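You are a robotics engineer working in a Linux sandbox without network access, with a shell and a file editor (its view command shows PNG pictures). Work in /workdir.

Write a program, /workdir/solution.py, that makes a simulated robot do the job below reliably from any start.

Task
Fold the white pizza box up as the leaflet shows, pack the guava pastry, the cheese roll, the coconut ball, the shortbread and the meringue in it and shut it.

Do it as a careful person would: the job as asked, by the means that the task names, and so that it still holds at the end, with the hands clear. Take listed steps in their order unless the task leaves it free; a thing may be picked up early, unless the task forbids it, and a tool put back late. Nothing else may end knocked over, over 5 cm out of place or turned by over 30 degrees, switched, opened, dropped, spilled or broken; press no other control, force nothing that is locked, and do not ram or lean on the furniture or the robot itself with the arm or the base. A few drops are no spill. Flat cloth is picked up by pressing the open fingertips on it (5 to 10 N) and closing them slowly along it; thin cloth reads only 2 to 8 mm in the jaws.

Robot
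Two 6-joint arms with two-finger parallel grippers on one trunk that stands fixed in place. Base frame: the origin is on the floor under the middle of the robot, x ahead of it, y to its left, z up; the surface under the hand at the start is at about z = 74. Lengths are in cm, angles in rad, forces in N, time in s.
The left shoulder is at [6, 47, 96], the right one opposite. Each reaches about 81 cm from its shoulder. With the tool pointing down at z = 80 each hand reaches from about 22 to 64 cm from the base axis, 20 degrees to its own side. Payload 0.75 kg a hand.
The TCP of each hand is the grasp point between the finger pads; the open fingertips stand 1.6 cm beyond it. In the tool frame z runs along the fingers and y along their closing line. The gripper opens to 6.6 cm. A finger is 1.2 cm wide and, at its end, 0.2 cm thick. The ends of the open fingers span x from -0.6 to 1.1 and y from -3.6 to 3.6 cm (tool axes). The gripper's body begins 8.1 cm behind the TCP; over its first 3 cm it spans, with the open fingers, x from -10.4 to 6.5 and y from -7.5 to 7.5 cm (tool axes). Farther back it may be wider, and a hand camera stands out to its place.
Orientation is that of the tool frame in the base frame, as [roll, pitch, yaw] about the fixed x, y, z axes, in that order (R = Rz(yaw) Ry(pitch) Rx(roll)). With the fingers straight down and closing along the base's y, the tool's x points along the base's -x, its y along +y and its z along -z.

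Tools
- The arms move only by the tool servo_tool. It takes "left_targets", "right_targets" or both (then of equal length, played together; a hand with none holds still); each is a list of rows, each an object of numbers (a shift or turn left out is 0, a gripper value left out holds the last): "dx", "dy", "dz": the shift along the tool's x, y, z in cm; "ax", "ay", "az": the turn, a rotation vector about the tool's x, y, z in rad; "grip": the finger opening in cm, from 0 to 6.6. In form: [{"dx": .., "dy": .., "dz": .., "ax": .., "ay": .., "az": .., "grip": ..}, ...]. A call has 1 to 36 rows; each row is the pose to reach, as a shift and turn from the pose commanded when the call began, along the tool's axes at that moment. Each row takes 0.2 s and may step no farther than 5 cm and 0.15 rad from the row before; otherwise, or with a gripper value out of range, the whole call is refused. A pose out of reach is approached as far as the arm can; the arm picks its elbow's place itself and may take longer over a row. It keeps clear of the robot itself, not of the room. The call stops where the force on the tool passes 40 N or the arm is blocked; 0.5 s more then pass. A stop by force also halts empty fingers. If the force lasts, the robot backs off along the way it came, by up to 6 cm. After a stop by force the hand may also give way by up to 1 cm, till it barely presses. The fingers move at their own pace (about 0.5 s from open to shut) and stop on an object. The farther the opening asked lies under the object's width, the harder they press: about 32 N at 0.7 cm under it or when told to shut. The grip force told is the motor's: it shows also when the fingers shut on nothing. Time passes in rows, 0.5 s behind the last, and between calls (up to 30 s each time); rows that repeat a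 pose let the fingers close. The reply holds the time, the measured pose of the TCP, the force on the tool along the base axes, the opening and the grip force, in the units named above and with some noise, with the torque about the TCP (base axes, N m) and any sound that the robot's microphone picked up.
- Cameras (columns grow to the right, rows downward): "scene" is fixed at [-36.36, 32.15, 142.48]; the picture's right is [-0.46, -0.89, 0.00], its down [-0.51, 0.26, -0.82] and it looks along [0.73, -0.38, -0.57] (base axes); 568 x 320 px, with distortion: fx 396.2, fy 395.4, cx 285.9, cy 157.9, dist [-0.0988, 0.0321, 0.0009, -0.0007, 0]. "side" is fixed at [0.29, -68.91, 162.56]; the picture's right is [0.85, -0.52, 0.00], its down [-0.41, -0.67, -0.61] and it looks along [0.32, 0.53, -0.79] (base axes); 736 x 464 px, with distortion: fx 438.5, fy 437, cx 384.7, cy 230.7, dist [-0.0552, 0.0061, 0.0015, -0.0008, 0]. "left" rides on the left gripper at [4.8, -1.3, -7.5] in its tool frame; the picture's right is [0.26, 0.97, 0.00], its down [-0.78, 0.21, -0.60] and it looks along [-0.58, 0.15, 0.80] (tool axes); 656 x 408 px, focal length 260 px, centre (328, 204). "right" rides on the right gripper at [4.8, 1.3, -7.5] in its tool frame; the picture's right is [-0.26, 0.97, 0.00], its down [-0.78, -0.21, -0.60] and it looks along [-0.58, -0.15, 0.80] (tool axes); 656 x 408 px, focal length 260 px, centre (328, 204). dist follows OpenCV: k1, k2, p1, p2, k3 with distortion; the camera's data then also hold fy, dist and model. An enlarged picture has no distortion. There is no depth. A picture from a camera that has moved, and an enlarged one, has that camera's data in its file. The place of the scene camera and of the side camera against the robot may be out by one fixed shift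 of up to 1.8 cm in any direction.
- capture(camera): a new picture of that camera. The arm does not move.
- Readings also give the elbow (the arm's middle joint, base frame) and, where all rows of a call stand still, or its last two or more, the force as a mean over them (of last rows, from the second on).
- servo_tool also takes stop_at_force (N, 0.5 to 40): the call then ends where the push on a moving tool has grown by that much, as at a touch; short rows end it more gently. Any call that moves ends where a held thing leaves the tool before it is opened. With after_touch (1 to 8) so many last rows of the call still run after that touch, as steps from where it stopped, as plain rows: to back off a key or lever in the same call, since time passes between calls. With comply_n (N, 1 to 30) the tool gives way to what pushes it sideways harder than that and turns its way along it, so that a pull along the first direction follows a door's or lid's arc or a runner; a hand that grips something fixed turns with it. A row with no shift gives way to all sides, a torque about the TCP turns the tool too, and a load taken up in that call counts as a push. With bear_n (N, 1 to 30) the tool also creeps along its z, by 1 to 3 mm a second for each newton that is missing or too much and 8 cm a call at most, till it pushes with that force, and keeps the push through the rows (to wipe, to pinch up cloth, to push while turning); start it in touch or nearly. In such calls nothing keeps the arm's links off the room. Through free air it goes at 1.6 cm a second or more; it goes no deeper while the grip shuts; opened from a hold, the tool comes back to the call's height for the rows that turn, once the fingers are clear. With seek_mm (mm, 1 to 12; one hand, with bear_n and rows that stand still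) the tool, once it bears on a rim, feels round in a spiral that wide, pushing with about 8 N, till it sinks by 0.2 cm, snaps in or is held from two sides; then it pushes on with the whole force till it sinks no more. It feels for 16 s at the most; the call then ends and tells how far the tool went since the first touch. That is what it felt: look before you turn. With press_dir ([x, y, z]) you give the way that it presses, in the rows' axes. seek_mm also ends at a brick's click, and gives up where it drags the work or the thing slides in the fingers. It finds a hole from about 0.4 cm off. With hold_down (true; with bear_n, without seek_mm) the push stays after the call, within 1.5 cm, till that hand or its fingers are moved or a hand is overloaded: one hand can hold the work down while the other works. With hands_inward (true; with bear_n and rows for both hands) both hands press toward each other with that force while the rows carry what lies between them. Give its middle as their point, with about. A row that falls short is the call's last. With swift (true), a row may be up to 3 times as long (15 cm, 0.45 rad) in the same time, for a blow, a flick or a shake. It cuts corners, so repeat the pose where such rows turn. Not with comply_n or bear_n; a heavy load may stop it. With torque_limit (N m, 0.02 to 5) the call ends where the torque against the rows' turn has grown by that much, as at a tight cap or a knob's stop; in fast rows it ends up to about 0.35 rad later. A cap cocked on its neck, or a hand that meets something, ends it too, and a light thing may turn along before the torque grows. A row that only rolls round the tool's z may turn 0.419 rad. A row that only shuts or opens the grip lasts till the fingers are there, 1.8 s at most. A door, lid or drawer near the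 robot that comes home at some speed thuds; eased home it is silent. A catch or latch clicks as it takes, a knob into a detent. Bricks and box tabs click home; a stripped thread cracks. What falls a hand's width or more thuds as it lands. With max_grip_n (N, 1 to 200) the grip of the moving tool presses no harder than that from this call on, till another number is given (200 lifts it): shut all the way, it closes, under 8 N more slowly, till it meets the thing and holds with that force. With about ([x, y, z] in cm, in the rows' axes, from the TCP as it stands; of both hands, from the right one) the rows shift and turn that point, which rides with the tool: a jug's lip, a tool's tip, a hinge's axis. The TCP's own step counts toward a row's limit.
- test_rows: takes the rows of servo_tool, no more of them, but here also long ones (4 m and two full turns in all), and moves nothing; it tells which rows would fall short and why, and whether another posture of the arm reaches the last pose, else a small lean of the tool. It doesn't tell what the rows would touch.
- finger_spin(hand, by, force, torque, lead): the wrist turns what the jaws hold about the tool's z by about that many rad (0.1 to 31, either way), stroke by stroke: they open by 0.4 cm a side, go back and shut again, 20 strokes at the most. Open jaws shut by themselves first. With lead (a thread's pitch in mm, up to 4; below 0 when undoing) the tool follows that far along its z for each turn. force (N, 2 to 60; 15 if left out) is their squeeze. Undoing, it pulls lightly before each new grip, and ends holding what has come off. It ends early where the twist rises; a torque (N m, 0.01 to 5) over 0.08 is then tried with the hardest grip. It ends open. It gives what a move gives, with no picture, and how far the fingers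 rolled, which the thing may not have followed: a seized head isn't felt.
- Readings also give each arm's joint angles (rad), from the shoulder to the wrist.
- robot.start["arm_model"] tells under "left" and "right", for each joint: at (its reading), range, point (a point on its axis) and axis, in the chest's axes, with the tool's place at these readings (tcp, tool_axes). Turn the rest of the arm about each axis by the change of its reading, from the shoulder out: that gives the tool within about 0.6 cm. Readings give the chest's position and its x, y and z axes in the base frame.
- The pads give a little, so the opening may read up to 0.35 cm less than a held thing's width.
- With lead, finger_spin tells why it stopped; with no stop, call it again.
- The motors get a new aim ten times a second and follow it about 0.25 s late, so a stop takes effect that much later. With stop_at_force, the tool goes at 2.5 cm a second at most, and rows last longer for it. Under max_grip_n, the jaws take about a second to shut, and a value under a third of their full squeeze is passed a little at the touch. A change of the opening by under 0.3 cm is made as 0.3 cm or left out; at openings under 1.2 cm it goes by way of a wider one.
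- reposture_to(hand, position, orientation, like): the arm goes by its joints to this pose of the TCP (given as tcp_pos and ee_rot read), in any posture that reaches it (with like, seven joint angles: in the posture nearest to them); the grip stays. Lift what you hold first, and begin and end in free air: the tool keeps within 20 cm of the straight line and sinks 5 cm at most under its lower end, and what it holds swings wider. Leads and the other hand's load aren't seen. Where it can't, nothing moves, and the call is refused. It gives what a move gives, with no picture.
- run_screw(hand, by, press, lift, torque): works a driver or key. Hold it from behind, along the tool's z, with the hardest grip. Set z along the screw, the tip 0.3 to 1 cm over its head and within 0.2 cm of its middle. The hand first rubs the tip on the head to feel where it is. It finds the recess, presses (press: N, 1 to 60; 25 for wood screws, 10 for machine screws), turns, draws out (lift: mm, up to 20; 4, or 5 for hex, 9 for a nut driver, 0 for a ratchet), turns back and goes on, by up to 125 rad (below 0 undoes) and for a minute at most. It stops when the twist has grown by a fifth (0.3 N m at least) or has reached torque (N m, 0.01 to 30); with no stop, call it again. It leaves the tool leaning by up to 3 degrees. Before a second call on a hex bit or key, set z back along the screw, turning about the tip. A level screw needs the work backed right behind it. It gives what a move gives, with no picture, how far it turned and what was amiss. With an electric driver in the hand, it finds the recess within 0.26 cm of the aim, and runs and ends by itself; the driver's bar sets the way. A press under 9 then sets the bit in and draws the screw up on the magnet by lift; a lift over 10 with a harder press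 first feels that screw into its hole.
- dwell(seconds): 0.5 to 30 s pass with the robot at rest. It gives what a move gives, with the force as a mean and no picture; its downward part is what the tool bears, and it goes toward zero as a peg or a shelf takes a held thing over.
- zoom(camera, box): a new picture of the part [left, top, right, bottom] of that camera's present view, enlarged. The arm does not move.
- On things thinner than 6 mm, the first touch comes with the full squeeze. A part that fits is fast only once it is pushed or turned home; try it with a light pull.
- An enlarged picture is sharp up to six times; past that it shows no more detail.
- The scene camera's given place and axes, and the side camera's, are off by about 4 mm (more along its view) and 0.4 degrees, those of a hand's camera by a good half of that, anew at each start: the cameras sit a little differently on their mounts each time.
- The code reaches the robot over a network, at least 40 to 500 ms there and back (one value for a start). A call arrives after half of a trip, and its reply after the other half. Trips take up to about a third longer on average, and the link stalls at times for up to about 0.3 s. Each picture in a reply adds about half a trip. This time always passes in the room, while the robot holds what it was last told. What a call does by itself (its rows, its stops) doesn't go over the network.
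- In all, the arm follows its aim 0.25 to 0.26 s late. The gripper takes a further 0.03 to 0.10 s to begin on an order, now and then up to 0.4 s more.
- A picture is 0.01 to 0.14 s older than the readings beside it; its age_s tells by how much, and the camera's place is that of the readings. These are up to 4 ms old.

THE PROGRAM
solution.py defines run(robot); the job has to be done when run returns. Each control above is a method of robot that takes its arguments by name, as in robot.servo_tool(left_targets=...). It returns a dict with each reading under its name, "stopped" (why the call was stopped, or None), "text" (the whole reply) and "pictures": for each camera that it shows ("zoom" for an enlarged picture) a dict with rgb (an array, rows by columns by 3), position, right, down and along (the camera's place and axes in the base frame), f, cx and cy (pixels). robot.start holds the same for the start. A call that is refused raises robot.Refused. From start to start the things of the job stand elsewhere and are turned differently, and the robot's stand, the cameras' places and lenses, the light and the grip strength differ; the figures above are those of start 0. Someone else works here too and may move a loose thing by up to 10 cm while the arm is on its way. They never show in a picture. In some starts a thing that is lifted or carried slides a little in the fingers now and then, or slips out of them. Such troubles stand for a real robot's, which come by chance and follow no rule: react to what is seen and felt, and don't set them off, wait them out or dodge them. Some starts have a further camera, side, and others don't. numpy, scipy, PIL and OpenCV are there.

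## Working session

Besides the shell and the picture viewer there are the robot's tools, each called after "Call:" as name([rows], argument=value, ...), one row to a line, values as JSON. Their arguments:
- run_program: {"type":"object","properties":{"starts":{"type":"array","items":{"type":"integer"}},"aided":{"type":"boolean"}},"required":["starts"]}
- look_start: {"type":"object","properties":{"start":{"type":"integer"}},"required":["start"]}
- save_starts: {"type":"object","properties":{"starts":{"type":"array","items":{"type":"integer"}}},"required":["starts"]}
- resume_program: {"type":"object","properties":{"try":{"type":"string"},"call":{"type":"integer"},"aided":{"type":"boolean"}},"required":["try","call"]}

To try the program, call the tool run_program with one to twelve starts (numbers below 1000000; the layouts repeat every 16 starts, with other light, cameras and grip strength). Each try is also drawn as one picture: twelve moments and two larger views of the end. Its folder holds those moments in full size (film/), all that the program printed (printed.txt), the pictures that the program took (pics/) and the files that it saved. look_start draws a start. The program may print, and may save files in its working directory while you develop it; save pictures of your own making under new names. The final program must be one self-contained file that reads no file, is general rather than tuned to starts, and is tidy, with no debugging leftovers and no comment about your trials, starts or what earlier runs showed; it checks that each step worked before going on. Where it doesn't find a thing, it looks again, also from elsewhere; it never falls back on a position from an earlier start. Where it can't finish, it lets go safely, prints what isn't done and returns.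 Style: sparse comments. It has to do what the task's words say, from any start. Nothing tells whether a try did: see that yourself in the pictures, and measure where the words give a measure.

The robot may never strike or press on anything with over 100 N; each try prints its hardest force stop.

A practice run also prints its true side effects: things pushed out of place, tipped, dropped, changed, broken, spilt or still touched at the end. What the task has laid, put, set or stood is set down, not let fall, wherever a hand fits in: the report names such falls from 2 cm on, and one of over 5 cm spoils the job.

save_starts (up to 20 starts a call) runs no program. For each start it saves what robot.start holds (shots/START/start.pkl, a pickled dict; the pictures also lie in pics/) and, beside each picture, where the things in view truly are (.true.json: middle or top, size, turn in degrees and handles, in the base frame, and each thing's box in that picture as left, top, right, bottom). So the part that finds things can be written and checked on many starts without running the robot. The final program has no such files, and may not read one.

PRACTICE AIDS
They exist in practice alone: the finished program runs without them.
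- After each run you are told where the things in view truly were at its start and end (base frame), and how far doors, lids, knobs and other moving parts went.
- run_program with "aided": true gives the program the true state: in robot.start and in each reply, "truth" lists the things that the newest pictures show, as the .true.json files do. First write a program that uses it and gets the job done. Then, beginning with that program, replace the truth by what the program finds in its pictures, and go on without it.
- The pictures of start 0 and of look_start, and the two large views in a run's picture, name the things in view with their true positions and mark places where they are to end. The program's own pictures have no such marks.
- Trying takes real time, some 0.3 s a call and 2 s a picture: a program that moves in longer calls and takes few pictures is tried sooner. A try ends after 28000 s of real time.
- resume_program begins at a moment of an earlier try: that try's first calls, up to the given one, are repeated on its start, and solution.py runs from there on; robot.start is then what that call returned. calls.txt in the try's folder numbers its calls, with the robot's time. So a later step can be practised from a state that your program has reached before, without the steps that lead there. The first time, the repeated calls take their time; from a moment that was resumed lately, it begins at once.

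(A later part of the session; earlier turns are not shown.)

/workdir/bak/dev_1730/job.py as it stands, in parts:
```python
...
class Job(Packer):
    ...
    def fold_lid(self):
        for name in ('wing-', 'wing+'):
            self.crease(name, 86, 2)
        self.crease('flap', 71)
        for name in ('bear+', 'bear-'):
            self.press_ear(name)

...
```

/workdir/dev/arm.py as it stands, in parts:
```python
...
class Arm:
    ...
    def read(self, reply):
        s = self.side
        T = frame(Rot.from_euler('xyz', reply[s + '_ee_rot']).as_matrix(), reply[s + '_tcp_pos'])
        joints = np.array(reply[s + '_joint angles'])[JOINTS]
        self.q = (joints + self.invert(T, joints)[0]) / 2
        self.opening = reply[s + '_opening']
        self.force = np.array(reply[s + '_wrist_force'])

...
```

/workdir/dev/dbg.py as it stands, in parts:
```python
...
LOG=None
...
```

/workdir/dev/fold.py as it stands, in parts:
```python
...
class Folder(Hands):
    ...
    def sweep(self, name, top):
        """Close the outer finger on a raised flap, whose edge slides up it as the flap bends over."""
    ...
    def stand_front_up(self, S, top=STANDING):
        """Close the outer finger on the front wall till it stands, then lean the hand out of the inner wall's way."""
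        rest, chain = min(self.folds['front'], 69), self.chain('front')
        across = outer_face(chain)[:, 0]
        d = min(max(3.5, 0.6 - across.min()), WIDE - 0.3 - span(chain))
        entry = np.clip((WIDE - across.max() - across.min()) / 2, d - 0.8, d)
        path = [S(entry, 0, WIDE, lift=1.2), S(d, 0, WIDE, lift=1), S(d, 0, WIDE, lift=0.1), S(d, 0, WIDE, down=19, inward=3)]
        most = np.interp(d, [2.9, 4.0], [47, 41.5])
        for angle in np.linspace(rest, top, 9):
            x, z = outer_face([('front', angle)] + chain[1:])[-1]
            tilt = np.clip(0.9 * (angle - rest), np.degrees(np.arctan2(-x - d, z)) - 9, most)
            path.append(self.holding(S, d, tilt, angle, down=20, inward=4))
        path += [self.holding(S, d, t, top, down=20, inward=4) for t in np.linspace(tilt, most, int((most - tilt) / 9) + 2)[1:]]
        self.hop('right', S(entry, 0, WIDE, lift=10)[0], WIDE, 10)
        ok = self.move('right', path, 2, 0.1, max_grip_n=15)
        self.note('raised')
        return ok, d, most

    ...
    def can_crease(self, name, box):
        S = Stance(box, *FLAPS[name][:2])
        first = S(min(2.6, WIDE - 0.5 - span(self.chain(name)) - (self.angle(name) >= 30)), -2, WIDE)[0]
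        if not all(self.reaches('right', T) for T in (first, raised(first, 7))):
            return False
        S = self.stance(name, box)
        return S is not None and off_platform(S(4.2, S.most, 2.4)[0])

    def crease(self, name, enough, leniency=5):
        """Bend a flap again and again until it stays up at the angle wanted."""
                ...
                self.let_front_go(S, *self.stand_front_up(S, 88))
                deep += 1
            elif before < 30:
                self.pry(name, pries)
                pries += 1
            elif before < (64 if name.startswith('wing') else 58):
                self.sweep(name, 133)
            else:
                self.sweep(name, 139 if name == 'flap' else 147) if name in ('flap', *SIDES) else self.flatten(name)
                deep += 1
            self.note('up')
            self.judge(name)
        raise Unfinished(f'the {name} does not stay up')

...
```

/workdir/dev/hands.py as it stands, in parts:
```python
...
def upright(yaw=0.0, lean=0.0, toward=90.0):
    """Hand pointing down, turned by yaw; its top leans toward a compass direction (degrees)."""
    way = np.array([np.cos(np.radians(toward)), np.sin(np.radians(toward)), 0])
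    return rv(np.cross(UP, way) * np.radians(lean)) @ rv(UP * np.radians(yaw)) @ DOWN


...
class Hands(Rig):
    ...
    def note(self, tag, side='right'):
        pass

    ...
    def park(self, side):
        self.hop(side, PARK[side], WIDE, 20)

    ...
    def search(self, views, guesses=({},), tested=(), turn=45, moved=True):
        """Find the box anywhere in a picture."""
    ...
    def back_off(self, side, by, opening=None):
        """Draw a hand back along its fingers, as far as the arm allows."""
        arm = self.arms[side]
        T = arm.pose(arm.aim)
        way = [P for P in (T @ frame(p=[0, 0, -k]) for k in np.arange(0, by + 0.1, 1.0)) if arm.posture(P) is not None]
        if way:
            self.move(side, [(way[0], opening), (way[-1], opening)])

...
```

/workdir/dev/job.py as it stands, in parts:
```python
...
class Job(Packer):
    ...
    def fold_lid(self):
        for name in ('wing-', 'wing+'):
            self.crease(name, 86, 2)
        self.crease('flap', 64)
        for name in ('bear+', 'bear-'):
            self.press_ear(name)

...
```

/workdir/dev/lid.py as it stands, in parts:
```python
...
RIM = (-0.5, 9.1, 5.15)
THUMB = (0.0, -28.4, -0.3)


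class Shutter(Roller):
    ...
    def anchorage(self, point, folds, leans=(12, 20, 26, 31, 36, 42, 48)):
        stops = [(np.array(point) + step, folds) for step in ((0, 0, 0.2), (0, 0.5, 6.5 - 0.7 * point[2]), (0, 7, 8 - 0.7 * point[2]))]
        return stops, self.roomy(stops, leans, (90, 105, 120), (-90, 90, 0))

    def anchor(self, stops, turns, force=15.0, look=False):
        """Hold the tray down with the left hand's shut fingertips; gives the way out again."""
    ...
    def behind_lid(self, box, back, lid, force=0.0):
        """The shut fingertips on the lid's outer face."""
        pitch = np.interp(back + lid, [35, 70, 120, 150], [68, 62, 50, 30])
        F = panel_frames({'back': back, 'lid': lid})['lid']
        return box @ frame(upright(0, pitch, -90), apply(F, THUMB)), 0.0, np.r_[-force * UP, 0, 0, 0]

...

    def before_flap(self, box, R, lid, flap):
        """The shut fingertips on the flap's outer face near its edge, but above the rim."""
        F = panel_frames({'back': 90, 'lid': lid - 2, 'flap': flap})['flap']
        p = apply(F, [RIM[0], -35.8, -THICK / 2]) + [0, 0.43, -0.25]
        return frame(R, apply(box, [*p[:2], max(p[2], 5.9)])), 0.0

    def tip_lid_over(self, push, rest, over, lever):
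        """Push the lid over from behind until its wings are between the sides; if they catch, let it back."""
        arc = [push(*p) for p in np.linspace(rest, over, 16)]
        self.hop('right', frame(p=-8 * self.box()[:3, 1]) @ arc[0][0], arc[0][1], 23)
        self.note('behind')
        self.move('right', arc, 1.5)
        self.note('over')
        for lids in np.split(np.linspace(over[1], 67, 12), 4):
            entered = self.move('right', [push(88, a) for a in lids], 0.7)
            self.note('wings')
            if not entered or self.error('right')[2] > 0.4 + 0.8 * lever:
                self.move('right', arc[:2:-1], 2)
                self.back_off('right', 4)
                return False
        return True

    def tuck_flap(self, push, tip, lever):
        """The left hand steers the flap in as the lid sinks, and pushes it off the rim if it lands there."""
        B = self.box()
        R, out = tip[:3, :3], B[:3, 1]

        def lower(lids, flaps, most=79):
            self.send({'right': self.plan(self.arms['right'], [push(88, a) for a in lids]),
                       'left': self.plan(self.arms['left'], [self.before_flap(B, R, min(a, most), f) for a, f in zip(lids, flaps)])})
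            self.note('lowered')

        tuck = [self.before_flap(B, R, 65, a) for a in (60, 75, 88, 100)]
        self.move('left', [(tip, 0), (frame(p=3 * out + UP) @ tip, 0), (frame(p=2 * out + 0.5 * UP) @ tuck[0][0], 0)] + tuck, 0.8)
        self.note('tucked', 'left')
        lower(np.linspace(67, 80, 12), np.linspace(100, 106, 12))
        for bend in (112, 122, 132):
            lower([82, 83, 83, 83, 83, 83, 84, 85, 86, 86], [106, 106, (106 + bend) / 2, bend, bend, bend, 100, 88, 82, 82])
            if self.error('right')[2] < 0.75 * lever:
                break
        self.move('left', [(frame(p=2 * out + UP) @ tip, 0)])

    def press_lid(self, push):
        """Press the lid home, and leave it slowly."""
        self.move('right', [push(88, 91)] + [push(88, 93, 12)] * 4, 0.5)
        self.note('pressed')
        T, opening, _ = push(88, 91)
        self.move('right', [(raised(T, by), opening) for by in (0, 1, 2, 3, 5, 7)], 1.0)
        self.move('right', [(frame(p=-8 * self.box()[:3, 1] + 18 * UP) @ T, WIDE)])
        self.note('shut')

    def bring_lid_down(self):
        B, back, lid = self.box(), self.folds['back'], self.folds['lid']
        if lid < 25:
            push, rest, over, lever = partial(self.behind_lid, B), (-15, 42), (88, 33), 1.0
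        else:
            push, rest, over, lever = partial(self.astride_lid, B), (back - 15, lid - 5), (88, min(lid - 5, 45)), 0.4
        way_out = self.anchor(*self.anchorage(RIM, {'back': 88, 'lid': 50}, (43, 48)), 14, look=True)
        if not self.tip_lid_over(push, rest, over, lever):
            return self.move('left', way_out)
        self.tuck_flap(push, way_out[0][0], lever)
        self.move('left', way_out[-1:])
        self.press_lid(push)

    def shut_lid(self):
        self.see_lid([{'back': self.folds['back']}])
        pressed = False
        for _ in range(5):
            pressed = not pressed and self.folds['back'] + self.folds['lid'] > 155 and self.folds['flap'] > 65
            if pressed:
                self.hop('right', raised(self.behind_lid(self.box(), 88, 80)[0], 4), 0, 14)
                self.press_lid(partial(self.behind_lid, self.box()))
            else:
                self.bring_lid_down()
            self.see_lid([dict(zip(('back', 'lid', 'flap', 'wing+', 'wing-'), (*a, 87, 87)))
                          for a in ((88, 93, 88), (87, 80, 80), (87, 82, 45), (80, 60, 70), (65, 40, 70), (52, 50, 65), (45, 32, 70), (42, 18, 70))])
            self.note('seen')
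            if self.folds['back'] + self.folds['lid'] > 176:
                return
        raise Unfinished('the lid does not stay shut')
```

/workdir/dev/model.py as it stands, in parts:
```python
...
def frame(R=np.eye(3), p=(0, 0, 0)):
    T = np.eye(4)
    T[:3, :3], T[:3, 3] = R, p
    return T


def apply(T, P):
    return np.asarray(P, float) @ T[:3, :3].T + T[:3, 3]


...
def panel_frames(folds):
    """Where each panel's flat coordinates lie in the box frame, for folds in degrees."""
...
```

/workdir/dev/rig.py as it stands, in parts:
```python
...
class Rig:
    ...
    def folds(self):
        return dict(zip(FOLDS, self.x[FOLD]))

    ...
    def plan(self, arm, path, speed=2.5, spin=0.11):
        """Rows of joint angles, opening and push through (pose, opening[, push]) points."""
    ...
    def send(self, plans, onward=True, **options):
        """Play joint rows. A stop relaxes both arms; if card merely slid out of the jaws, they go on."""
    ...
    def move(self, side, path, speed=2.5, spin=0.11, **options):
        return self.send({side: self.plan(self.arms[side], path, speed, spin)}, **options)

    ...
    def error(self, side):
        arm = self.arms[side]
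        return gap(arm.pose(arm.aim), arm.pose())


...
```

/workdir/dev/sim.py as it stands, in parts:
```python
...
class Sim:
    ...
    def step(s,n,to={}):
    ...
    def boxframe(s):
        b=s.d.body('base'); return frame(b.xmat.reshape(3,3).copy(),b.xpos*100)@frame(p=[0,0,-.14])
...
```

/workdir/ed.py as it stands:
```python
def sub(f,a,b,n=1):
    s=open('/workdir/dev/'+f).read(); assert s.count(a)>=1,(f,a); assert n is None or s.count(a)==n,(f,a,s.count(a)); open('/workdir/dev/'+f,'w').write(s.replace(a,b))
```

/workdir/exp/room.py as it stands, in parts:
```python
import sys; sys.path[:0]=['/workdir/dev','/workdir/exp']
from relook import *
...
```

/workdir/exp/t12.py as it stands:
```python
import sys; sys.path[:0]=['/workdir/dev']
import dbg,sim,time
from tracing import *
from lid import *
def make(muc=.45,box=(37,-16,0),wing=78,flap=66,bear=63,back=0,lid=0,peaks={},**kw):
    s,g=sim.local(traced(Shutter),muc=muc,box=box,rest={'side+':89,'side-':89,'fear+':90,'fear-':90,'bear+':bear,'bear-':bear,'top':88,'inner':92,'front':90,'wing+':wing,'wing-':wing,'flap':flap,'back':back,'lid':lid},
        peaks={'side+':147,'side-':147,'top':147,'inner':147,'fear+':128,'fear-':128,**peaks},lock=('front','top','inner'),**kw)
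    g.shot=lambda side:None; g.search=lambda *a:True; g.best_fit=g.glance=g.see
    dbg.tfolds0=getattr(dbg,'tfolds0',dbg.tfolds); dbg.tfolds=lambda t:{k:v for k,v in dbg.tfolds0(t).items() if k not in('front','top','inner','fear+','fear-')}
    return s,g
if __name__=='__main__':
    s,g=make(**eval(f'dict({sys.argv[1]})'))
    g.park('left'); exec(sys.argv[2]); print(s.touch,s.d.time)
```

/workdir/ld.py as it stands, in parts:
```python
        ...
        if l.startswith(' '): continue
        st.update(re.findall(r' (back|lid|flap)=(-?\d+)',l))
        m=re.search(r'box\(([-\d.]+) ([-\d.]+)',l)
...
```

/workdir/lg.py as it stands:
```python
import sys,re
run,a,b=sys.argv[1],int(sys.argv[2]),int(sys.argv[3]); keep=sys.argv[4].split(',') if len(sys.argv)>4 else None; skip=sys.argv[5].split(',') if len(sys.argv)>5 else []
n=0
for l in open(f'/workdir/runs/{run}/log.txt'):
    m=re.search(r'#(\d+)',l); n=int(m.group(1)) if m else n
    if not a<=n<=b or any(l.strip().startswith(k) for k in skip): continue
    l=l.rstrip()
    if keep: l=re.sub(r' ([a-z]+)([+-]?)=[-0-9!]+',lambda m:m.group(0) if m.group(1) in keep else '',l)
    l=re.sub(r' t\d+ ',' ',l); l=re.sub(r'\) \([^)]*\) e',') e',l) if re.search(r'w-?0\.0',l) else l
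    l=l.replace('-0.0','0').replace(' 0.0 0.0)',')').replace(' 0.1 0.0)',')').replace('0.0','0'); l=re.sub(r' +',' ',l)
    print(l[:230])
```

```bash
cd /workdir; cat > /tmp/e2.py <<'EOF'
import sys; sys.path.insert(0,'/workdir')
from ed import sub
sub('fold.py',"self.sweep(name, 139 if name == 'flap' else 147)","self.sweep(name, 137 if name == 'flap' else 147)")
sub('job.py',"self.crease('flap', 64)","self.crease('flap', 71)")
sub('lid.py',"THUMB = (0.0, -28.4, -0.3)\n","Q = dict(L=14, a=100, b=106, lid=67, c=35.8, z=5.9, test=85)\n")
sub('lid.py',"""        return box @ frame(upright(0, pitch, -90), apply(F, THUMB)), 0.0""","""        thumb = (0, -14.4 - np.interp(back + lid, [70, 130], [14, Q['L']]), -0.3)
        return box @ frame(upright(0, pitch, -90), apply(F, thumb)), 0.0""")
old=open('/workdir/dev/lid.py').read()
a=old.index("        tuck = [self.before_flap(B, R, 65, a)"); b=old.index("    def press_lid")
new='''        tuck = [self.before_flap(B, R, 65, a) for a in (60, 75, 88, Q['a'])]
        self.move('left', [(tip, 0), (frame(p=3 * out + UP) @ tip, 0), (frame(p=2 * out + 0.5 * UP) @ tuck[0][0], 0)] + tuck, 0.8)
        self.note('tucked', 'left')
        lower(np.linspace(67, 80, 12), np.linspace(Q['a'], Q['b'], 12))
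        for bend in Q['b'] + np.array([0, 12, 24]):
            lower([79, 79, 79, 80, 81, 82, 83, 84, Q['test']], np.linspace(bend - 12 * (bend > Q['b']), bend + 24, 9).clip(0, bend))
            inside = self.error('right')[2] < 0.7 * lever
            if inside:
                break
        if not inside:
            lower([80, 75, 70], [bend, 100, 90])
        self.move('left', [(frame(p=2 * out + UP) @ tip, 0)], 1.0)
        return inside

'''
open('/workdir/dev/lid.py','w').write(old[:a]+new+old[b:])
sub('lid.py',"(88, 33), 1.0","(88, 33), Q['L'] / 14")
sub('lid.py',"""                self.move('right', arc[:2:-1], 2)
                self.back_off('right', 4)
                return False
""","""                return False
""")
sub('lid.py',"push, rest, over, lever):\n        \"\"\"Push the lid over from behind until its wings are between the sides; if they catch, let it back.","push, arc, over, lever):\n        \"\"\"Push the lid over from behind until its wings are between the sides, unless they catch.")
sub('lid.py',"""        arc = [push(*p) for p in np.linspace(rest, over, 16)]
        self.hop""","""        self.hop""")
sub('lid.py',"""        if not self.tip_lid_over(push, rest, over, lever):
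            return self.move('left', way_out)
        self.tuck_flap(push, way_out[0][0], lever)
        self.move('left', way_out[-1:])
        self.press_lid(push)
""","""        arc = [push(*p) for p in np.linspace(rest, over, 16)]
        entered = self.tip_lid_over(push, arc, over, lever)
        if entered and self.tuck_flap(push, way_out[0][0], lever):
            self.move('left', way_out[-1:])
            return self.press_lid(push)
        if entered:
            self.move('left', way_out[-1:])
        self.move('right', arc[:2:-1], 2)
        self.back_off('right', 4)
        self.move('left', way_out[2 * entered:])
""")
sub('lid.py',"[RIM[0], -35.8, -THICK / 2]","[RIM[0], -Q['c'], -THICK / 2]")
sub('lid.py',"max(p[2], 5.9)","max(p[2], Q['z'])")
EOF
python3 /tmp/e2.py; cat > exp/t20.py <<'EOF'
import sys; sys.path[:0]=['/workdir/dev','/workdir/exp']
from t12 import *
import io,re,lid
from multiprocessing import Pool
Q0=dict(lid.Q)
def one(a):
    seed,q,extra=a; r=np.random.default_rng(seed); lid.Q.update(Q0); lid.Q.update(q); extra=dict(extra)
    err,errr=r.normal(0,.25,3),r.normal(0,.25,3)
    kw=dict(box=(32,-10,0),wing=93,flap=r.uniform(65,77),bear=88,mu=.9,load=.1,back=23,peaks={'back':82},mut=r.uniform(.3,.55),muc=r.uniform(.4,.8))
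    if extra.pop('sprung',0): kw.update(back=54,lid=45,bear=82,peaks={'back':100,'lid':88})
    full=extra.pop('full',0)
    s,g=make(**{**kw,**extra}); g.keep=lambda:None
    dbg.LOG=io.StringIO(); g.arms['left'].cal=g.arms['left'].cal+np.r_[np.zeros(12),err]; g.arms['right'].cal=g.arms['right'].cal+np.r_[np.zeros(12),errr]
    g.park('left')
    try: g.shut_lid() if full else g.bring_lid_down()
    except Exception as e: print(repr(e))
    s.step(2000); f=s.folds()
    def st(l):
        d=dict(re.findall(r' (back|lid|flap)=(-?\d+)',l)); e=re.search(r' e\(\S+ \S+ (\S+)\)',l)[1]
        return l[:2]+':'+'/'.join(d.get(k,'0') for k in('back','lid','flap'))+('z'+e if l[0]=='l' else '')+('!' if 'stop' in l else '')
    L=[st(l) for l in dbg.LOG.getvalue().split('\n') if l.startswith(('tucked','lowered','pressed'))]
    n=sum(x[:2]=='lo' for x in L)
    res=str(min(n-1,9)) if f['back']+f['lid']>176 else 'P' if L and L[-1][:2]=='pr' and f['flap']>58 else 'a' if f['flap']>58 else 'X'
    return res,f"{seed} f{kw['flap']:.0f} t{kw['mut']:.2f} c{kw['muc']:.2f} l{err[1:].round(1)} r{errr[1:].round(1)} "+' '.join(L)+f" END {f['back']:.0f} {f['lid']:.0f} {f['flap']:.0f} y{s.boxframe()[1,3]+10:.1f} {s.touch or ''}"
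if __name__=='__main__':
    seeds=eval(sys.argv[1]); extra=eval(f'dict({sys.argv[3]})') if len(sys.argv)>3 else {}
    with Pool(2) as p:
        for q in eval(sys.argv[2]):
            R=p.map(one,[(s,q,extra) for s in seeds],1)
            print(q,''.join(r[0] for r in R),flush=True)
            if len(sys.argv)>4:
                for r in R:
                    if r[0] in sys.argv[4]: print('  ',r[0],r[1][:260])
EOF
cd /tmp; export OMP_NUM_THREADS=1; time python3 /workdir/exp/t20.py "range(16)" "[dict(),dict(a=110,b=118),dict(L=10),dict(L=10,a=110,b=118),dict(L=7),dict(L=7,a=110,b=118)]"
```

```text
{} 33aa3aaaaaaaaaP3
{'a': 110, 'b': 118} 11aa2aaaa11aa3P1
{'L': 10} 21aa3aaaa13aaaa2
{'L': 10, 'a': 110, 'b': 118} 11131a1a3111a311
{'L': 7} 22aa2aaaa33aaaaa
{'L': 7, 'a': 110, 'b': 118} aaaa2aaa2aaaaaaa
real	5m50.222s
user	11m12.775s
sys	0m0.204s
```

```bash
cd /tmp; export OMP_NUM_THREADS=1; time python3 /workdir/exp/t20.py "range(12)" "[dict(L=10,a=110,b=118),dict(L=7,a=110,b=118)]" "" "1a3"
```

```text
{'L': 10, 'a': 110, 'b': 118} 11131a1a3111
   1 0 f72 t0.48 c0.62 l[-0.   0.2] r[-0.1  0.1] tu:87/68/101 lo:86/82/97z0.1 lo:87/86/92z0.2 pr:88/94/86 END 87 94 86 y-0.8 
   1 1 f75 t0.40 c0.62 l[0.2 0.1] r[0.2 0.1] tu:87/67/105 lo:86/82/100z0.1 lo:87/86/91z0.2 pr:88/94/86 END 87 94 86 y-1.1 
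   1 2 f67 t0.31 c0.51 l[-0.1 -0.1] r[0.4 0.3] tu:89/64/101 lo:87/81/94z0.2 lo:86/86/91z0.3 pr:88/94/86 END 87 94 86 y-0.6 
   3 3 f71 t0.34 c0.69 l[-0.6  0.1] r[-0.1 -0.1] tu:90/63/96 lo:86/80/94z0.1 lo:91/76/92z1.1 lo:91/76/95z1.2 lo:86/85/92z0.5 pr:88/94/86 END 87 94 86 y-1.4 
   1 4 f75 t0.34 c0.75 l[-0.   0.4] r[-0.4 -0. ] tu:86/69/101 lo:86/82/92z0.1 lo:87/85/92z0.2 pr:88/93/87 END 87 94 86 y-1.0 
   a 5 f70 t0.31 c0.42 l[-0.3 -0.1] r[0.3 0. ] tu:90/62/99 lo:86/80/96z0.2 lo:91/76/93z1.2 lo:91/76/96z1.2 lo:90/77/97z1.3 lo:85/74/67z0.2 END 32 32 67 y-1.3 
   1 6 f73 t0.33 c0.42 l[ 0.4 -0.6] r[0.3 0.3] tu:84/71/97 lo:87/83/92z0.2 lo:87/87/91z0.3 pr:88/94/86 END 87 94 86 y-1.0 
   a 7 f65 t0.51 c0.72 l[ 0.1 -0.1] r[-0.1 -0.2] tu:88/64/103 lo:86/81/97z0.1 lo:91/76/89z1.1 lo:91/76/90z1.2 lo:90/77/96z1.2 lo:86/81/90z0.0 END 86 81 89 y-1.7 
   3 8 f70 t0.39 c0.44 l[-0.3 -0.3] r[-0.6 -0. ] tu:89/65/96 lo:86/81/89z0.3 lo:91/76/96z1.1 lo:91/76/96z1.3 lo:86/85/93z0.5 pr:88/94/86 END 87 94 86 y-1.2 
   1 9 f75 t0.53 c0.41 l[ 0.1 -0.4] r[ 0.3 -0.1] tu:90/62/104 lo:86/80/101z0.2 lo:87/83/97z0.4 pr:87/94/86 END 87 94 86 y-0.4 
   1 10 f73 t0.51 c0.57 l[-0.2 -0.2] r[-0.1  0. ] tu:90/64/101 lo:86/81/96z0.1 lo:87/85/92z0.2 pr:88/94/86 END 87 94 86 y-0.4 
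   1 11 f66 t0.33 c0.78 l[0.3 0.3] r[-0.1 -0.1] tu:84/70/103 lo:86/82/93z0.1 lo:86/85/91z0.2 pr:88/94/86 END 87 94 85 y-1.4 
{'L': 7, 'a': 110, 'b': 118} aaaa2aaa2aaa
   a 0 f72 t0.48 c0.62 l[-0.   0.2] r[-0.1  0.1] tu:90/64/105 lo:86/81/102z0.1 lo:91/78/108z0.6 lo:87/83/98z0.5 lo:86/86/91z0.4 lo:86/86/91z0.0 END 86 86 91 y-1.8 
   a 1 f75 t0.40 c0.62 l[0.2 0.1] r[0.2 0.1] tu:89/63/108 lo:86/80/107z0.2 lo:90/77/111z0.6 lo:88/81/105z0.6 lo:86/86/91z0.4 lo:86/86/91z0.0 END 86 86 91 y-2.0 
   a 2 f67 t0.31 c0.51 l[-0.1 -0.1] r[0.4 0.3] tu:90/62/102 lo:87/79/102z0.2 lo:91/77/107z0.7 lo:88/81/99z0.7 lo:86/86/91z0.5 lo:86/86/91z0.0 END 86 86 91 y-1.7 
   a 3 f71 t0.34 c0.69 l[-0.6  0.1] r[-0.1 -0.1] tu:91/61/97 lo:88/77/97z0.2 lo:91/77/100z0.5 lo:89/78/94z0.9 lo:89/78/94z0.9 lo:86/81/89z0.0 END 32 33 66 y-0.4 
   a 5 f70 t0.31 c0.42 l[-0.3 -0.1] r[0.3 0. ] tu:90/60/100 lo:88/77/101z0.2 lo:91/76/104z0.6 lo:86/84/92z0.4 lo:86/85/92z0.4 lo:86/85/92z0.0 END 86 84 92 y-1.5 
   a 6 f73 t0.33 c0.42 l[ 0.4 -0.6] r[0.3 0.3] tu:88/66/107 lo:86/82/103z0.1 lo:90/80/109z0.6 lo:88/82/99z0.7 lo:86/86/91z0.5 lo:86/86/91z0.0 END 86 86 91 y-2.0 
   a 7 f65 t0.51 c0.72 l[ 0.1 -0.1] r[-0.1 -0.2] tu:90/61/105 lo:86/79/103z0.1 lo:89/77/107z0.6 lo:87/82/96z0.5 lo:86/84/92z0.4 lo:86/84/92z0.0 END 86 84 92 y-1.9 
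   a 9 f75 t0.53 c0.41 l[ 0.1 -0.4] r[ 0.3 -0.1] tu:90/60/104 lo:86/78/105z0.2 lo:90/76/110z0.6 lo:88/80/106z0.6 lo:87/83/97z0.5 lo:85/74/72z0.2 END 32 34 72 y-1.6 
   a 10 f73 t0.51 c0.57 l[-0.2 -0.2] r[-0.1  0. ] tu:90/62/101 lo:87/80/102z0.1 lo:91/77/107z0.6 lo:87/82/98z0.5 lo:86/85/92z0.4 lo:86/85/92z0.0 END 86 85 92 y-1.6 
   a 11 f66 t0.33 c0.78 l[0.3 0.3] r[-0.1 -0.1] tu:89/63/111 lo:86/80/105z0.1 lo:91/76/110z0.6 lo:88/81/104z0.6 lo:86/85/91z0.4 lo:86/85/91z0.0 END 86 85 91 y-2.3 
real	1m19.289s
user	2m31.919s
sys	0m0.120s
```

```bash
cd /workdir; cat > /tmp/e2.py <<'EOF'
import sys; sys.path.insert(0,'/workdir')
from ed import sub
old=open('/workdir/dev/lid.py').read()
a=old.index("        lower(np.linspace(67, 80, 12), np.linspace(Q['a']"); b=old.index("        if not inside:")
new='''        for first, bend in zip((67, 76, 76), Q['b'] + np.array([0, 12, 24])):
            lids = np.arange(first, Q['test'] + 0.1, 1.0)
            lower(lids, np.interp(lids, [67, 77, 81, Q['test']], [Q['a'], bend, bend, Q['e']]))
            inside = self.error('right')[2] - level < Q['th'] * lever
            if inside:
                break
'''
open('/workdir/dev/lid.py','w').write(old[:a]+new+old[b:])
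sub('lid.py',"R, out = tip[:3, :3], B[:3, 1]","R, out, level = tip[:3, :3], B[:3, 1], self.error('right')[2]")
sub('lid.py',"test=85)","test=86, e=100, th=1.25)")
sub('lid.py',"lower([80, 75, 70], [bend, 100, 90])","lower([80, 75, 70], [Q['e'], 100, 90])")
EOF
python3 /tmp/e2.py; sed -i 's/res=str(min(n-1,9))/res=str(min(n,9))/' exp/t20.py; cd /tmp; export OMP_NUM_THREADS=1; time python3 /workdir/exp/t20.py "range(16)" "[dict(L=10,a=110,b=118),dict(L=10,a=110,b=130,e=110),dict(L=8,a=110,b=118),dict(L=12,a=110,b=125,e=105)]" "" "23aXP"
```

```text
{'L': 10, 'a': 110, 'b': 118} 1111111121111111
   2 8 f70 t0.39 c0.44 l[-0.3 -0.3] r[-0.6 -0. ] tu:89/65/96 lo:91/76/94z1.4 lo:87/87/91z0.2 pr:88/94/86 END 87 94 86 y-0.9 
{'L': 10, 'a': 110, 'b': 130, 'e': 110} 1111111111111111
{'L': 8, 'a': 110, 'b': 118} 111P11111111PP11
   P 3 f71 t0.34 c0.69 l[-0.6  0.1] r[-0.1 -0.1] tu:91/62/96 lo:91/76/95z0.8 pr:91/76/95 END 47 42 66 y0.7 
   P 12 f73 t0.33 c0.76 l[0.3 0.2] r[ 0.4 -0.3] tu:90/59/106 lo:90/72/102z1.1 lo:88/75/101z1.0 lo:88/75/102z1.0 pr:87/89/42 END 38 42 62 y2.4 
   P 13 f72 t0.30 c0.76 l[-0.8  0.2] r[0.3 0.1] tu:90/62/95 lo:91/76/95z0.9 pr:91/76/95 END 45 43 72 y0.8 
{'L': 12, 'a': 110, 'b': 125, 'e': 105} 1111112121131111
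   2 6 f73 t0.33 c0.42 l[ 0.4 -0.6] r[0.3 0.3] tu:84/72/91 lo:91/76/92z2.0 lo:87/88/90z0.1 pr:88/94/86 END 87 94 86 y-1.4 
   2 8 f70 t0.39 c0.44 l[-0.3 -0.3] r[-0.6 -0. ] tu:88/67/92 lo:91/76/94z1.7 lo:87/87/91z0.2 pr:88/94/86 END 87 94 86 y-1.0 
   3 11 f66 t0.33 c0.78 l[0.3 0.3] r[-0.1 -0.1] tu:84/71/97 lo:91/76/89z1.7 lo:91/76/93z1.8 lo:86/86/91z0.3 pr:88/93/87 END 87 94 86 y-2.3 
real	3m5.642s
user	5m57.944s
sys	0m0.159s
```

```bash
cd /workdir; python3 - <<'EOF'
from ed import sub
sub('lid.py',"Q = dict(L=14, a=100, b=106, lid=67, c=35.8, z=5.9, test=86, e=100, th=1.25)","Q = dict(L=10.5, a=110, b=128, lid=67, c=35.8, z=5.9, test=86, e=108, th=1.25, soft=25)")
sub('lid.py',"if lid < 25:","if lid < Q['soft']:")
EOF
sed -i "s/    if extra.pop('sprung',0): kw.update(back=54,lid=45,bear=82,peaks={'back':100,'lid':88})/    sp=extra.pop('sprung',0)\n    if sp: kw.update(bear=82,**[dict(back=54,lid=52,peaks={'back':100,'lid':100}),dict(back=42,lid=36,peaks={'back':91,'lid':77})][sp-1])/" exp/t20.py; cd /tmp; export OMP_NUM_THREADS=1; time (python3 /workdir/exp/t20.py "range(16,40)" "[dict()]" "" "23aXP";python3 /workdir/exp/t20.py "range(12)" "[dict(),dict(soft=99)]" "sprung=1" "aXP"; python3 /workdir/exp/t20.py "range(12)" "[dict(),dict(soft=99)]" "sprung=2" "aXP") | cut -c1-200
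```

```text
{} 11111111111111a111111112
   a 30 f69 t0.33 c0.56 l[ 0.2 -0.2] r[-0.1  0.6] tu:85/74/85 lo:91/76/86z2.1 lo:91/76/88z2.1 lo:91/76/90z2.1 lo:85/76/67z0.2 END 32 32 67 y-1.1 
   2 39 f67 t0.36 c0.78 l[0.1 0. ] r[-0.3  0.1] tu:84/71/95 lo:91/76/95z1.6 lo:87/87/91z0.3 pr:88/93/87 END 87 94 86 y-1.4 
{} 111111111111
{'soft': 99} 111111111P11
   P 9 f75 t0.53 c0.41 l[ 0.1 -0.4] r[ 0.3 -0.1] tu:71/84/75 lo:74/98/76z0.3 pr:76/106/75 END 45 53 75 y-0.0 
{} aP1Pa11P11PP
   a 0 f72 t0.48 c0.62 l[-0.   0.2] r[-0.1  0.1]  END 12 13 104 y-0.2 {('rightcam', 'flap'): np.float64(6.6), ('rightpalm', 'flap'): np.float64(51.4)}
   P 1 f75 t0.40 c0.62 l[0.2 0.1] r[0.2 0.1] tu:20/20/75 lo:22/23/75z-0.3 pr:9/18/75 END 22 26 75 y6.2 {('rightpalm', 'flap'): np.float64(26.1), ('rightpalm', 'lid'): np.float64(4.9)}
   P 3 f71 t0.34 c0.69 l[-0.6  0.1] r[-0.1 -0.1] tu:23/23/77 lo:23/23/77z-0.3 pr:23/23/77 END 23 23 77 y0.1 {('rightpalm', 'flap'): np.float64(29.9), ('rightpalm', 'lid'): np.float64(4.5)}
   a 4 f75 t0.34 c0.75 l[-0.   0.4] r[-0.4 -0. ]  END 6 6 59 y0.5 {('rightpalm', 'flap'): np.float64(57.1), ('rightpalm', 'lid'): np.float64(2.4)}
   P 7 f65 t0.51 c0.72 l[ 0.1 -0.1] r[-0.1 -0.2] tu:23/23/75 lo:23/23/75z-0.2 pr:23/23/75 END 23 23 75 y0.1 {('rightpalm', 'flap'): np.float64(26.5), ('rightpalm', 'lid'): np.float64(5.0)}
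   P 10 f73 t0.51 c0.57 l[-0.2 -0.2] r[-0.1  0. ] tu:22/23/75 lo:22/24/75z-0.4 pr:22/24/75 END 22 24 75 y2.0 {('rightpalm', 'flap'): np.float64(24.4), ('rightpalm', 'lid'): np.float64(0.3)}
   P 11 f66 t0.33 c0.78 l[0.3 0.3] r[-0.1 -0.1] tu:5/12/82 lo:5/13/75z-0.4 pr:2/11/75 END 23 25 63 y13.1 {('rightpalm', 'flap'): np.float64(48.0)}
{'soft': 99} aaaaaaaaaaaa
   a 0 f72 t0.48 c0.62 l[-0.   0.2] r[-0.1  0.1]  END 31 29 72 y0.0 
   a 1 f75 t0.40 c0.62 l[0.2 0.1] r[0.2 0.1]  END 32 30 75 y0.0 
   a 2 f67 t0.31 c0.51 l[-0.1 -0.1] r[0.4 0.3]  END 32 29 67 y0.1 
   a 3 f71 t0.34 c0.69 l[-0.6  0.1] r[-0.1 -0.1]  END 32 30 70 y0.1 
   a 4 f75 t0.34 c0.75 l[-0.   0.4] r[-0.4 -0. ]  END 32 29 74 y0.1 
   a 5 f70 t0.31 c0.42 l[-0.3 -0.1] r[0.3 0. ]  END 32 30 69 y0.0 
   a 6 f73 t0.33 c0.42 l[ 0.4 -0.6] r[0.3 0.3]  END 32 30 73 y0.1 
   a 7 f65 t0.51 c0.72 l[ 0.1 -0.1] r[-0.1 -0.2]  END 32 30 64 y-0.0 
   a 8 f70 t0.39 c0.44 l[-0.3 -0.3] r[-0.6 -0. ]  END 31 29 70 y0.1 
   a 9 f75 t0.53 c0.41 l[ 0.1 -0.4] r[ 0.3 -0.1]  END 32 30 75 y0.0 
   a 10 f73 t0.51 c0.57 l[-0.2 -0.2] r[-0.1  0. ]  END 32 30 73 y-0.0 
   a 11 f66 t0.33 c0.78 l[0.3 0.3] r[-0.1 -0.1]  END 32 30 65 y0.4 
real	3m0.130s
user	5m46.728s
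sys	0m0.305s
```

```bash
cd /workdir; python3 - <<'EOF'
from ed import sub
old=open('/workdir/dev/lid.py').read()
a=old.index("    def before_flap"); b=old.index("    def press_lid")
new='''    def before_flap(self, box, R, lid, flap):
        """The shut fingertips on the flap's outer face near its edge, but above the rim."""
        F = panel_frames({'back': 90, 'lid': min(lid, 79) - 2, 'flap': flap})['flap']
        p = apply(F, [RIM[0], -35.8, -THICK / 2]) + [0, 0.43, -0.25]
        return frame(R, apply(box, [*p[:2], max(p[2], 5.9)])), 0.0

    def tip_lid_over(self, push, arc, first, lever):
        """Push the lid over from behind until its wings are between the sides, unless they catch."""
        self.hop('right', frame(p=-8 * self.box()[:3, 1]) @ arc[0][0], 0, 23)
        self.note('behind')
        self.move('right', arc, 1.5)
        self.note('over')
        for lids in np.split(np.linspace(first, 67, 12), 4):
            entered = self.move('right', [push(88, a) for a in lids], 0.7)
            self.note('wings')
            if not entered or self.error('right')[2] > 0.4 + 0.8 * lever:
                return False
        return True

    def tuck_flap(self, push, tip, lever):
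        """The left hand steers the flap in as the lid sinks; a lid that stays high has its flap on the rim."""
        B = self.box()
        R, out, level = tip[:3, :3], B[:3, 1], self.error('right')[2]

        def lower(lids, flaps):
            self.send({'right': self.plan(self.arms['right'], [push(88, a) for a in lids]),
                       'left': self.plan(self.arms['left'], [self.before_flap(B, R, *p) for p in zip(lids, flaps)])})
            self.note('lowered')

        tuck = [self.before_flap(B, R, 65, a) for a in (60, 75, 88, 110)]
        self.move('left', [(tip, 0), (frame(p=3 * out + UP) @ tip, 0), (frame(p=2 * out + 0.5 * UP) @ tuck[0][0], 0)] + tuck, 0.8)
        self.note('tucked', 'left')
        for first, bend in ((67, 128), (76, 140), (76, 152)):
            lids = np.arange(first, 87)
            lower(lids, np.interp(lids, [67, 77, 81, 86], [110, bend, bend, 108]))
            inside = self.error('right')[2] - level < 1.25 * lever
            if inside:
                break
        else:
            lower([80, 75, 70], [108, 100, 90])
        self.move('left', [(frame(p=2 * out + UP) @ tip, 0)], 1.0)
        return inside

'''
old=old[:a]+new+old[b:]
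a=old.index("    def bring_lid_down"); b=old.index("        if entered and self.tuck_flap")
new='''    def bring_lid_down(self):
        B = self.box()
        pose, first, lever = (self.behind_lid, 33, 0.75) if self.folds['lid'] < 25 else (self.astride_lid, 42, 0.4)
        push = partial(pose, B)
        arc = [self.behind_lid(B, *p) for p in np.linspace((-15, 42), (60, 36), 12)] + [push(*p) for p in np.linspace((60, 36), (88, first), 6)]
        way_out = self.anchor(*self.anchorage(RIM, {'back': 88, 'lid': 50}, (43, 48)), 14, look=True)
        entered = self.tip_lid_over(push, arc, first, lever)
'''
open('/workdir/dev/lid.py','w').write(old[:a]+new+old[b:])
sub('lid.py',"Q = dict(L=10.5, a=110, b=128, lid=67, c=35.8, z=5.9, test=86, e=108, th=1.25, soft=25)\n","")
sub('lid.py',"[14, Q['L']]","[14, 10.5]")
sub('lid.py',"""            if self.folds['back'] + self.folds['lid'] > 176:
""","""            if 176 < self.folds['back'] + self.folds['lid'] < 190 and self.folds['flap'] > 60:
""")
EOF
sed -i "s/^Q0=dict(lid.Q)/lid.Q=getattr(lid,'Q',{}); Q0=dict(lid.Q)/" exp/t20.py; cd /tmp; export OMP_NUM_THREADS=1; time (python3 /workdir/exp/t20.py "range(12)" "[dict()]" "sprung=1" "aXP"; python3 /workdir/exp/t20.py "range(12)" "[dict()]" "sprung=2" "aXP";python3 /workdir/exp/t20.py "range(28,32)" "[dict()]" "full=1" "23456789aXP") | cut -c1-260
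```

```text
{} 11111111111a
   a 11 f66 t0.33 c0.78 l[0.3 0.3] r[-0.1 -0.1] tu:83/65/103 lo:87/75/100z1.0 lo:87/74/99z1.0 lo:86/76/98z1.0 lo:83/68/66z0.5 END 41 48 66 y2.7 
{} 1111111P111X
   P 7 f65 t0.51 c0.72 l[ 0.1 -0.1] r[-0.1 -0.2] tu:87/64/102 lo:90/76/99z0.4 pr:91/76/95 END 81 60 60 y-0.0 
   X 11 f66 t0.33 c0.78 l[0.3 0.3] r[-0.1 -0.1] tu:83/68/108 lo:89/77/106z0.5 pr:89/87/44 END 34 37 55 y5.6 
{} 1151
   5 30 f69 t0.33 c0.56 l[ 0.2 -0.2] r[-0.1  0.6] tu:85/73/85 lo:91/76/86z2.1 lo:91/76/89z2.1 lo:91/76/93z2.1 lo:85/77/67z0.1 tu:85/73/94 lo:90/84/95z0.5 pr:90/92/89 END 89 92 88 y-1.3 
real	1m41.237s
user	3m5.484s
sys	0m0.257s
```

```bash
cd /workdir; python3 rl.py 058_start79@147-400 058_start70@131-366 058_start77@173-287 | cut -c1-1500
```

```text
058_start79 DO:42/63/0 
  #199[12/54/8] ra:44/98/-3 po85:44/99/-4 TR31161778:44/101/-4 #218[12/55/57] ti:110/61/0e152 up:57/60/0 
  #225[33/70/33] ra:90/60/0e115 up:57/61/0 
  #240[35/74/22] ra:87/61/0e111 po85:88/75/4e125 po120:88/91/4e128 ho:88/91/4e128 li:87/93/4e126 ha:79/93/3e114 re:79/94/3e114 fr:57/78/0 sp:57/78/0 
  #264[58/68/12] ra:87/60/0e106 po85:89/77/4e121 po120:86/94/5e109 ho:86/94/5e109 li:86/94/6e109 ha:86/94/6e108 re:86/94/6e108 on:86/94/6e107 tu:86/94/6e106 fr:58/78/0 sp:58/78/0 
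  #292[58/68/12] ra:91/58/0e111 po85:90/73/3e119 po120:89/93/5e107 ho:89/93/5e107 li:89/93/5e107 ha:89/93/5e106 re:89/94/5e106 on:89/94/6e105 tu:88/89/17 fr:57/77/9 sp:57/77/9 
  #320[57/71/16] ra:92/57/7e114 po85:92/59/12e116 po120:91/74/16e118 ho:91/75/15e118 li:90/77/14e118 ha:51/83/9 re:28/77/9 on:28/77/9 tu:12/85/9 sq:24/77/9w2.3 sq:10/78/8w0.3 fr:26/74/7 sp:26/74/7 TR:26/74/7 
  #355[27/78/0] ra:73/70/7 up:35/70/7 
  #370[36/70/7] ra:88/60/7e113 po85:88/66/10e117 po120:88/82/12e114 ho:88/84/12e115 ho:87/85/12e113 li:83/84/10e105 ha:42/78/9 re:28/77/9 on:28/77/9 tu:24/77/9 sq:34/77/9w2.4 sq:43/67/6w1.8 fr:41/66/6 sp:41/66/6 DONE
058_start70 DO:31/77/0 
  #168[32/66/8] ra:86/61/0e106 po85:95/68/2e125 po120:93/78/3e130 po120:93/80/3e130 po120:92/86/3e133 po120:92/87/3e134 po120:89/91/3e132 po120:89/91/3e132 po120:91/90/2e132 po120:91/90/2e132 po120:88/94/2e128 po120:88/93/2e128 po120:89/92/2e128 po120:89/92/2e129 fr:53/71/0 sp:53/71/0 
  #236[54/67/4] ra:89/58/0e108 po85:92/69/6e123 po120:90/90/4e131 po120:90/89/4e131 po120:91/90/3e131 po120:91/90/3e131 po120:86/94/3e126 po120:86/94/3e126 po120:86/94/3e125 po120:86/94/3e125 po120:86/94/4e124 po120:86/94/4e124 po120:86/94/3e124 po120:86/94/3e124 fr:48/73/0 sp:48/73/0 
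  #298[49/73/0] ra:90/58/0e110 po85:93/70/5e124 po120:91/85/5e132 po120:91/86/5e133 po120:91/88/4e133 po120:91/88/4e133 po120:89/91/3e130 po120:89/91/3e130 po120:90/92/4e112 po120:91/92/5e112 po120:81/96/6 po120:82/93/13 po120:85/95/8 po120:86/91/29 ho:86/93/21 li:86/93/19 ha:86/93/19 re:86/93/18 on:86/93/19 tu:88/98/52 sq:89/97/61w2.5 sq:91/74/93w1.9 sq:90/70/109w1.0 sq200:90/73/107w0.9 ea:89/83/96CLICK fr:89/83/96 DONE
058_start77 DO:37/67/0 
  #209[38/63/4] ra:84/62/0 po85:90/82/0e106 po120:88/98/18 ho:88/98/17 li:88/98/15 ha:88/98/15 re:22/89/6 on:17/83/6 tu:19/77/6 sq:30/77/6w2.4 sq:38/69/3w1.9 sq:39/67/3w1.8 fr:38/67/3 sp:38/67/3 
  #240[32/39/53] ra:76/65/3 up:33/67/3 
  #255[32/34/37] ra:85/62/3 po85:88/72/5e109 po120:86/94/15 ho:86/95/13 li:87/97/12 ha:87/97/9 re:87/97/10 on:87/98/10 tu:88/98/53 sq:89/97/61w2.5 sq:90/89/92w0.9 fr:89/89/90 DONE
```

```bash
cd /workdir; python3 lg.py 058_start79 140 245 front,top,inner,fear,side learn | cut -c1-200
```

```text
 ok r #140 n561 s0.96 u3 at(41.8 -30 6.2) off(0.2 1.5 2.2) front=39!34 top=63!75 inner=8!0 fear+=60 fear-=66
raised #142 r (-0.1 10.5 4.1) (0 7.1 0.4) e(0 0.1 -0.1) F(5 4 20) w5.07/0 box(41.6 -31.6 4.0) front=89 top=58 fear+=107 fear-=109 side+=70 side-=68
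up #143 r (0.1 13.6 7.2) (0.1 7.0 7.2) e(0.1 0 0) F(1 1 -3) w6.56/0 box(41.4 -32.1 4.0) top=63 front=42 fear+=67 fear-=65 side+=71 side-=68
 ok r #147 n527 s0.91 u2 at(41.6 -30.6 6.0) off(0.2 1.5 2.0) front=43 top=53!63 inner=10!-0 fear+=67 fear-=65
DONE raising the front wall #147 r (0.3 10.3 10.3) (0.3 3.7 10.3) e(0.1 0 0.1) F(-4 -3 2) w6.56/0 box(41.4 -32.1 4.0) top=63 front=42 fear+=67 fear-=65 side+=71 side-=68
 ok r #149 n218 s0.83 u0 at(41.6 -30.7 5.9) off(0.2 1.4 1.9) top=53!63 inner=10!-0
carried box #152 r (-14.5 -3.0 7.9) (-7.9 -3.0 7.9) e(0 0 0.1) F(0 0 -4) w6.60/0 box(42.3 -32.0 4.0) side-=70 fear-=65 front=35 top=63
 ok r #153 n198 s0.82 u5 at(42.4 -30.6 5.8) off(0.1 1.4 1.8) front=42!35 top=53!63 inner=9!-0 side-=69
 ok r #155 n157 s0.76 u0 at(42.5 -30.4 5.8) off(0.2 1.6 1.8) front=42!35 top=53!63 inner=9!-0 fear+=67!61
carried box #158 r (7.8 -3.0 7.5) (14.4 -3.0 7.4) e(-0.1 0 -0.4) F(0 -0 -5) w6.60/0 box(35.7 -22.5 -5.0) side+=82 fear+=68 front=24 top=63
 ok r #159 n147 s0.70 u1 at(35.6 -21.3 -3.2) off(-0.1 1.2 1.8) front=43!24 top=53!63 inner=9!-0 side+=83
 ok r #162 n302 s0.75 u1 at(35.5 -21.4 -3.1) off(-0.2 1.1 1.9) front=43!24 top=53!63 inner=10!-0
 ok r #164 n304 s0.90 u2 at(35.5 -21.3 -3.2) off(-0.2 1.2 1.8) front=42!24 top=53!63 inner=10!-0
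 ok l #167 n287 s0.72 u9 at(35.9 -21.8 -4.1) off(0.2 0.7 0.9) front=42!24 top=53!63 inner=10!-0
 NO l #169 n176 s0.62 u2 at(35.9 -21.8 -4.1) off(0.2 0.7 0.9) front=29!24 top=53!63 inner=10!-0
 NO l #171 n156 s0.33 u2 at(35.8 -21.7 -3.9) off(0.1 0.8 1.1) front=42!24 top=53!63 inner=9!-0
 NO l #173 n221 s0.51 u1 at(35.9 -21.8 -4.1) off(0.2 0.7 0.9) front=43!24 top=52!63 inner=10!-0
 NO l #175 n223 s0.46 u6 at(35.9 -21.8 -4.1) off(0.2 0.7 0.9) front=43!24 top=52!63 inner=10!-0
 ok r #179 n289 s0.79 u0 at(35.5 -21.4 -3.1) off(-0.2 1.1 1.9) front=43!24 top=53!63 inner=10!-0
 ok r #181 n306 s0.89 u1 at(35.5 -21.4 -3.1) off(-0.2 1.1 1.9) front=42!24 top=53!63 inner=10!-0
 ok l #184 n328 s0.73 u10 at(35.9 -21.9 -4.0) off(0.2 0.6 1.0) front=42!24 top=53!63 inner=9!-0
 NO l #186 n180 s0.62 u5 at(35.8 -21.8 -3.9) off(0.1 0.7 1.1) front=29!24 top=53!63 inner=10!-0
 NO l #188 n169 s0.34 u2 at(35.9 -21.8 -3.9) off(0.2 0.7 1.1) front=42!24 top=53!63 inner=9!-0
 ok l #190 n260 s0.76 u3 at(35.9 -21.9 -4.2) off(0.2 0.6 0.8) front=12!24 top=53!63 inner=9!-0
 ok l #192 n259 s0.80 u2 at(36.0 -22.0 -4.2) off(0.3 0.5 0.8) front=12!24 top=54!63 inner=9!-0 side+=84 fear+=45!68
 ok r #195 n150 s0.73 u1 at(36.0 -22.0 -4.2) off(0.3 0.5 0.8) front=12!24 top=54!63 inner=8!-0 side+=82 fear+=67
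 ok r #197 n143 s0.73 u0 at(36.0 -22.0 -4.3) off(0.3 0.5 0.7) front=12!24 top=54!63 inner=8!-0
raised #199 r (3.7 12.5 3.8) (3.7 9.4 0.4) e(-0.3 0.5 0.2) F(3 8 23) w4.52/13 box(35.6 -22.7 -5.0) front=44 inner=-3 top=98 fear+=75 side+=76 fear-=80 side-=70
poke 85 #201 l (-5.5 5.8 5.3) e(0 0.3 -0.7) F(-5 14 2) w00/26 box(35.6 -22.8 -5.0) front=44 inner=-4 top=99 fear+=76 fear-=81 side-=70 side+=76
dither #207 l (-5.5 5.8 3.2) e(0 0.5 -1.9) F(7 -16 -4) w00/26 box(35.6 -22.8 -5.0) front=44 inner=-4 top=101 fear+=78 fear-=84 side-=70 side+=77
TROUBLE rolling the front wall in: OutOfReach('left hand: [ 31. -16.1 77.8]') #207 r (3.7 12.4 3.7) (3.7 9.4 0.4) e(-0.3 0.4 0.2) F(2 6 25) w4.45/15 box(35.6 -22.8 -5.0) front=44 inner=-4 top=101 fear
 ok r #213 n324 s0.92 u0 at(35.7 -23.7 -5.1) off(0.3 0.7 0.9) front=11!35 top=54!77 inner=56!2 side+=76
 ok r #215 n163 s0.69 u1 at(35.7 -23.9 -5.4) off(0.3 0.5 0.6) front=12!35 top=55!77 inner=57!2
close #217 r (-0.5 13.9 0) (-0.5 9.2 0.2) e(-0.5 -0.3 -0.1) F(-3 -2 23) w4.69/3 box(35.4 -24.4 -6.0) front=35 top=77 fear-=65 fear+=67 side-=69 side+=76
tilt #218 r (-0.4 10.6 1.8) (-0.4 9.3 0.4) e(-0.4 -0.3 -0.6) F(-1 2 24) w1.94/6 box(35.4 -24.4 -6.0) front=110 top=61 fear-=149 fear+=152 side-=61 side+=62
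up #219 r (-0.3 15.9 6.6) (-0.3 9.3 6.6) e(-0.3 0 -0.7) F(0 -0 -4) w6.56/0 box(35.5 -24.4 -6.0) top=60 front=57 fear+=80 fear-=79 side+=65 side-=59
 ok r #223 n428 s0.83 u5 at(35.8 -23.8 -5.3) off(0.3 0.6 0.7) front=33!57 top=70!60 inner=33!-1 side+=65 fear+=80 side-=59 fear-=79
raised #225 r (-0.3 10.6 3.9) (-0.2 7.4 0.4) e(-0.2 0.1 -0.1) F(0 1 24) w4.73/0 box(35.5 -24.4 -6.0) front=90 top=60 fear+=111 fear-=115 side+=69 side-=61
up #226 r (0.1 14.0 6.9) (0.1 7.4 6.9) e(0.1 0.1 -0.4) F(1 -1 -4) w6.60/0 box(35.5 -24.5 -6.0) top=61 front=57 fear+=80 fear-=79 side+=69 side-=61
 ok r #230 n574 s0.86 u1 at(35.9 -23.9 -5.2) off(0.4 0.6 0.8) front=37!57 top=74!61 inner=22!-1 side+=68 fear+=80 side-=61 fear-=78
 ok r #232 n148 s0.77 u0 at(35.9 -23.8 -5.3) off(0.4 0.7 0.7) front=37!57 top=74!61 inner=22!-1
carried box #235 r (7.8 -3.0 7.5) (14.4 -3.0 7.5) e(-0.1 0 -0.3) F(1 -0 -4) w6.60/0 box(35.0 -20.3 -4.0) side+=83 fear+=83 front=56 top=61
 ok r #236 n149 s0.76 u0 at(35.5 -19.7 -3.6) off(0.5 0.6 0.4) front=37!56 top=74!61 inner=22!-1 side+=84
 ok r #238 n134 s0.68 u2 at(35.4 -19.6 -3.8) off(0.4 0.7 0.2) front=35!56 top=74!61 inner=22!-1 fear+=82
raised #240 r (3.9 10.6 4.2) (4.0 7.0 0.3) e(0 -0.1 -0.2) F(2 2 22) w5.27/0 box(35.0 -20.3 -4.0) fear+=96 front=87 top=61 side+=82 fear-=111 side-=63
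poke 85 #242 l (-5.2 5.6 6.2) e(0.3 0.1 0.1) F(-3 9 5) w00/26 box(35.0 -20.3 -4.0) fear+=99 front=88 top=75 inner=4 fear-=125 side-=75 side+=85
```

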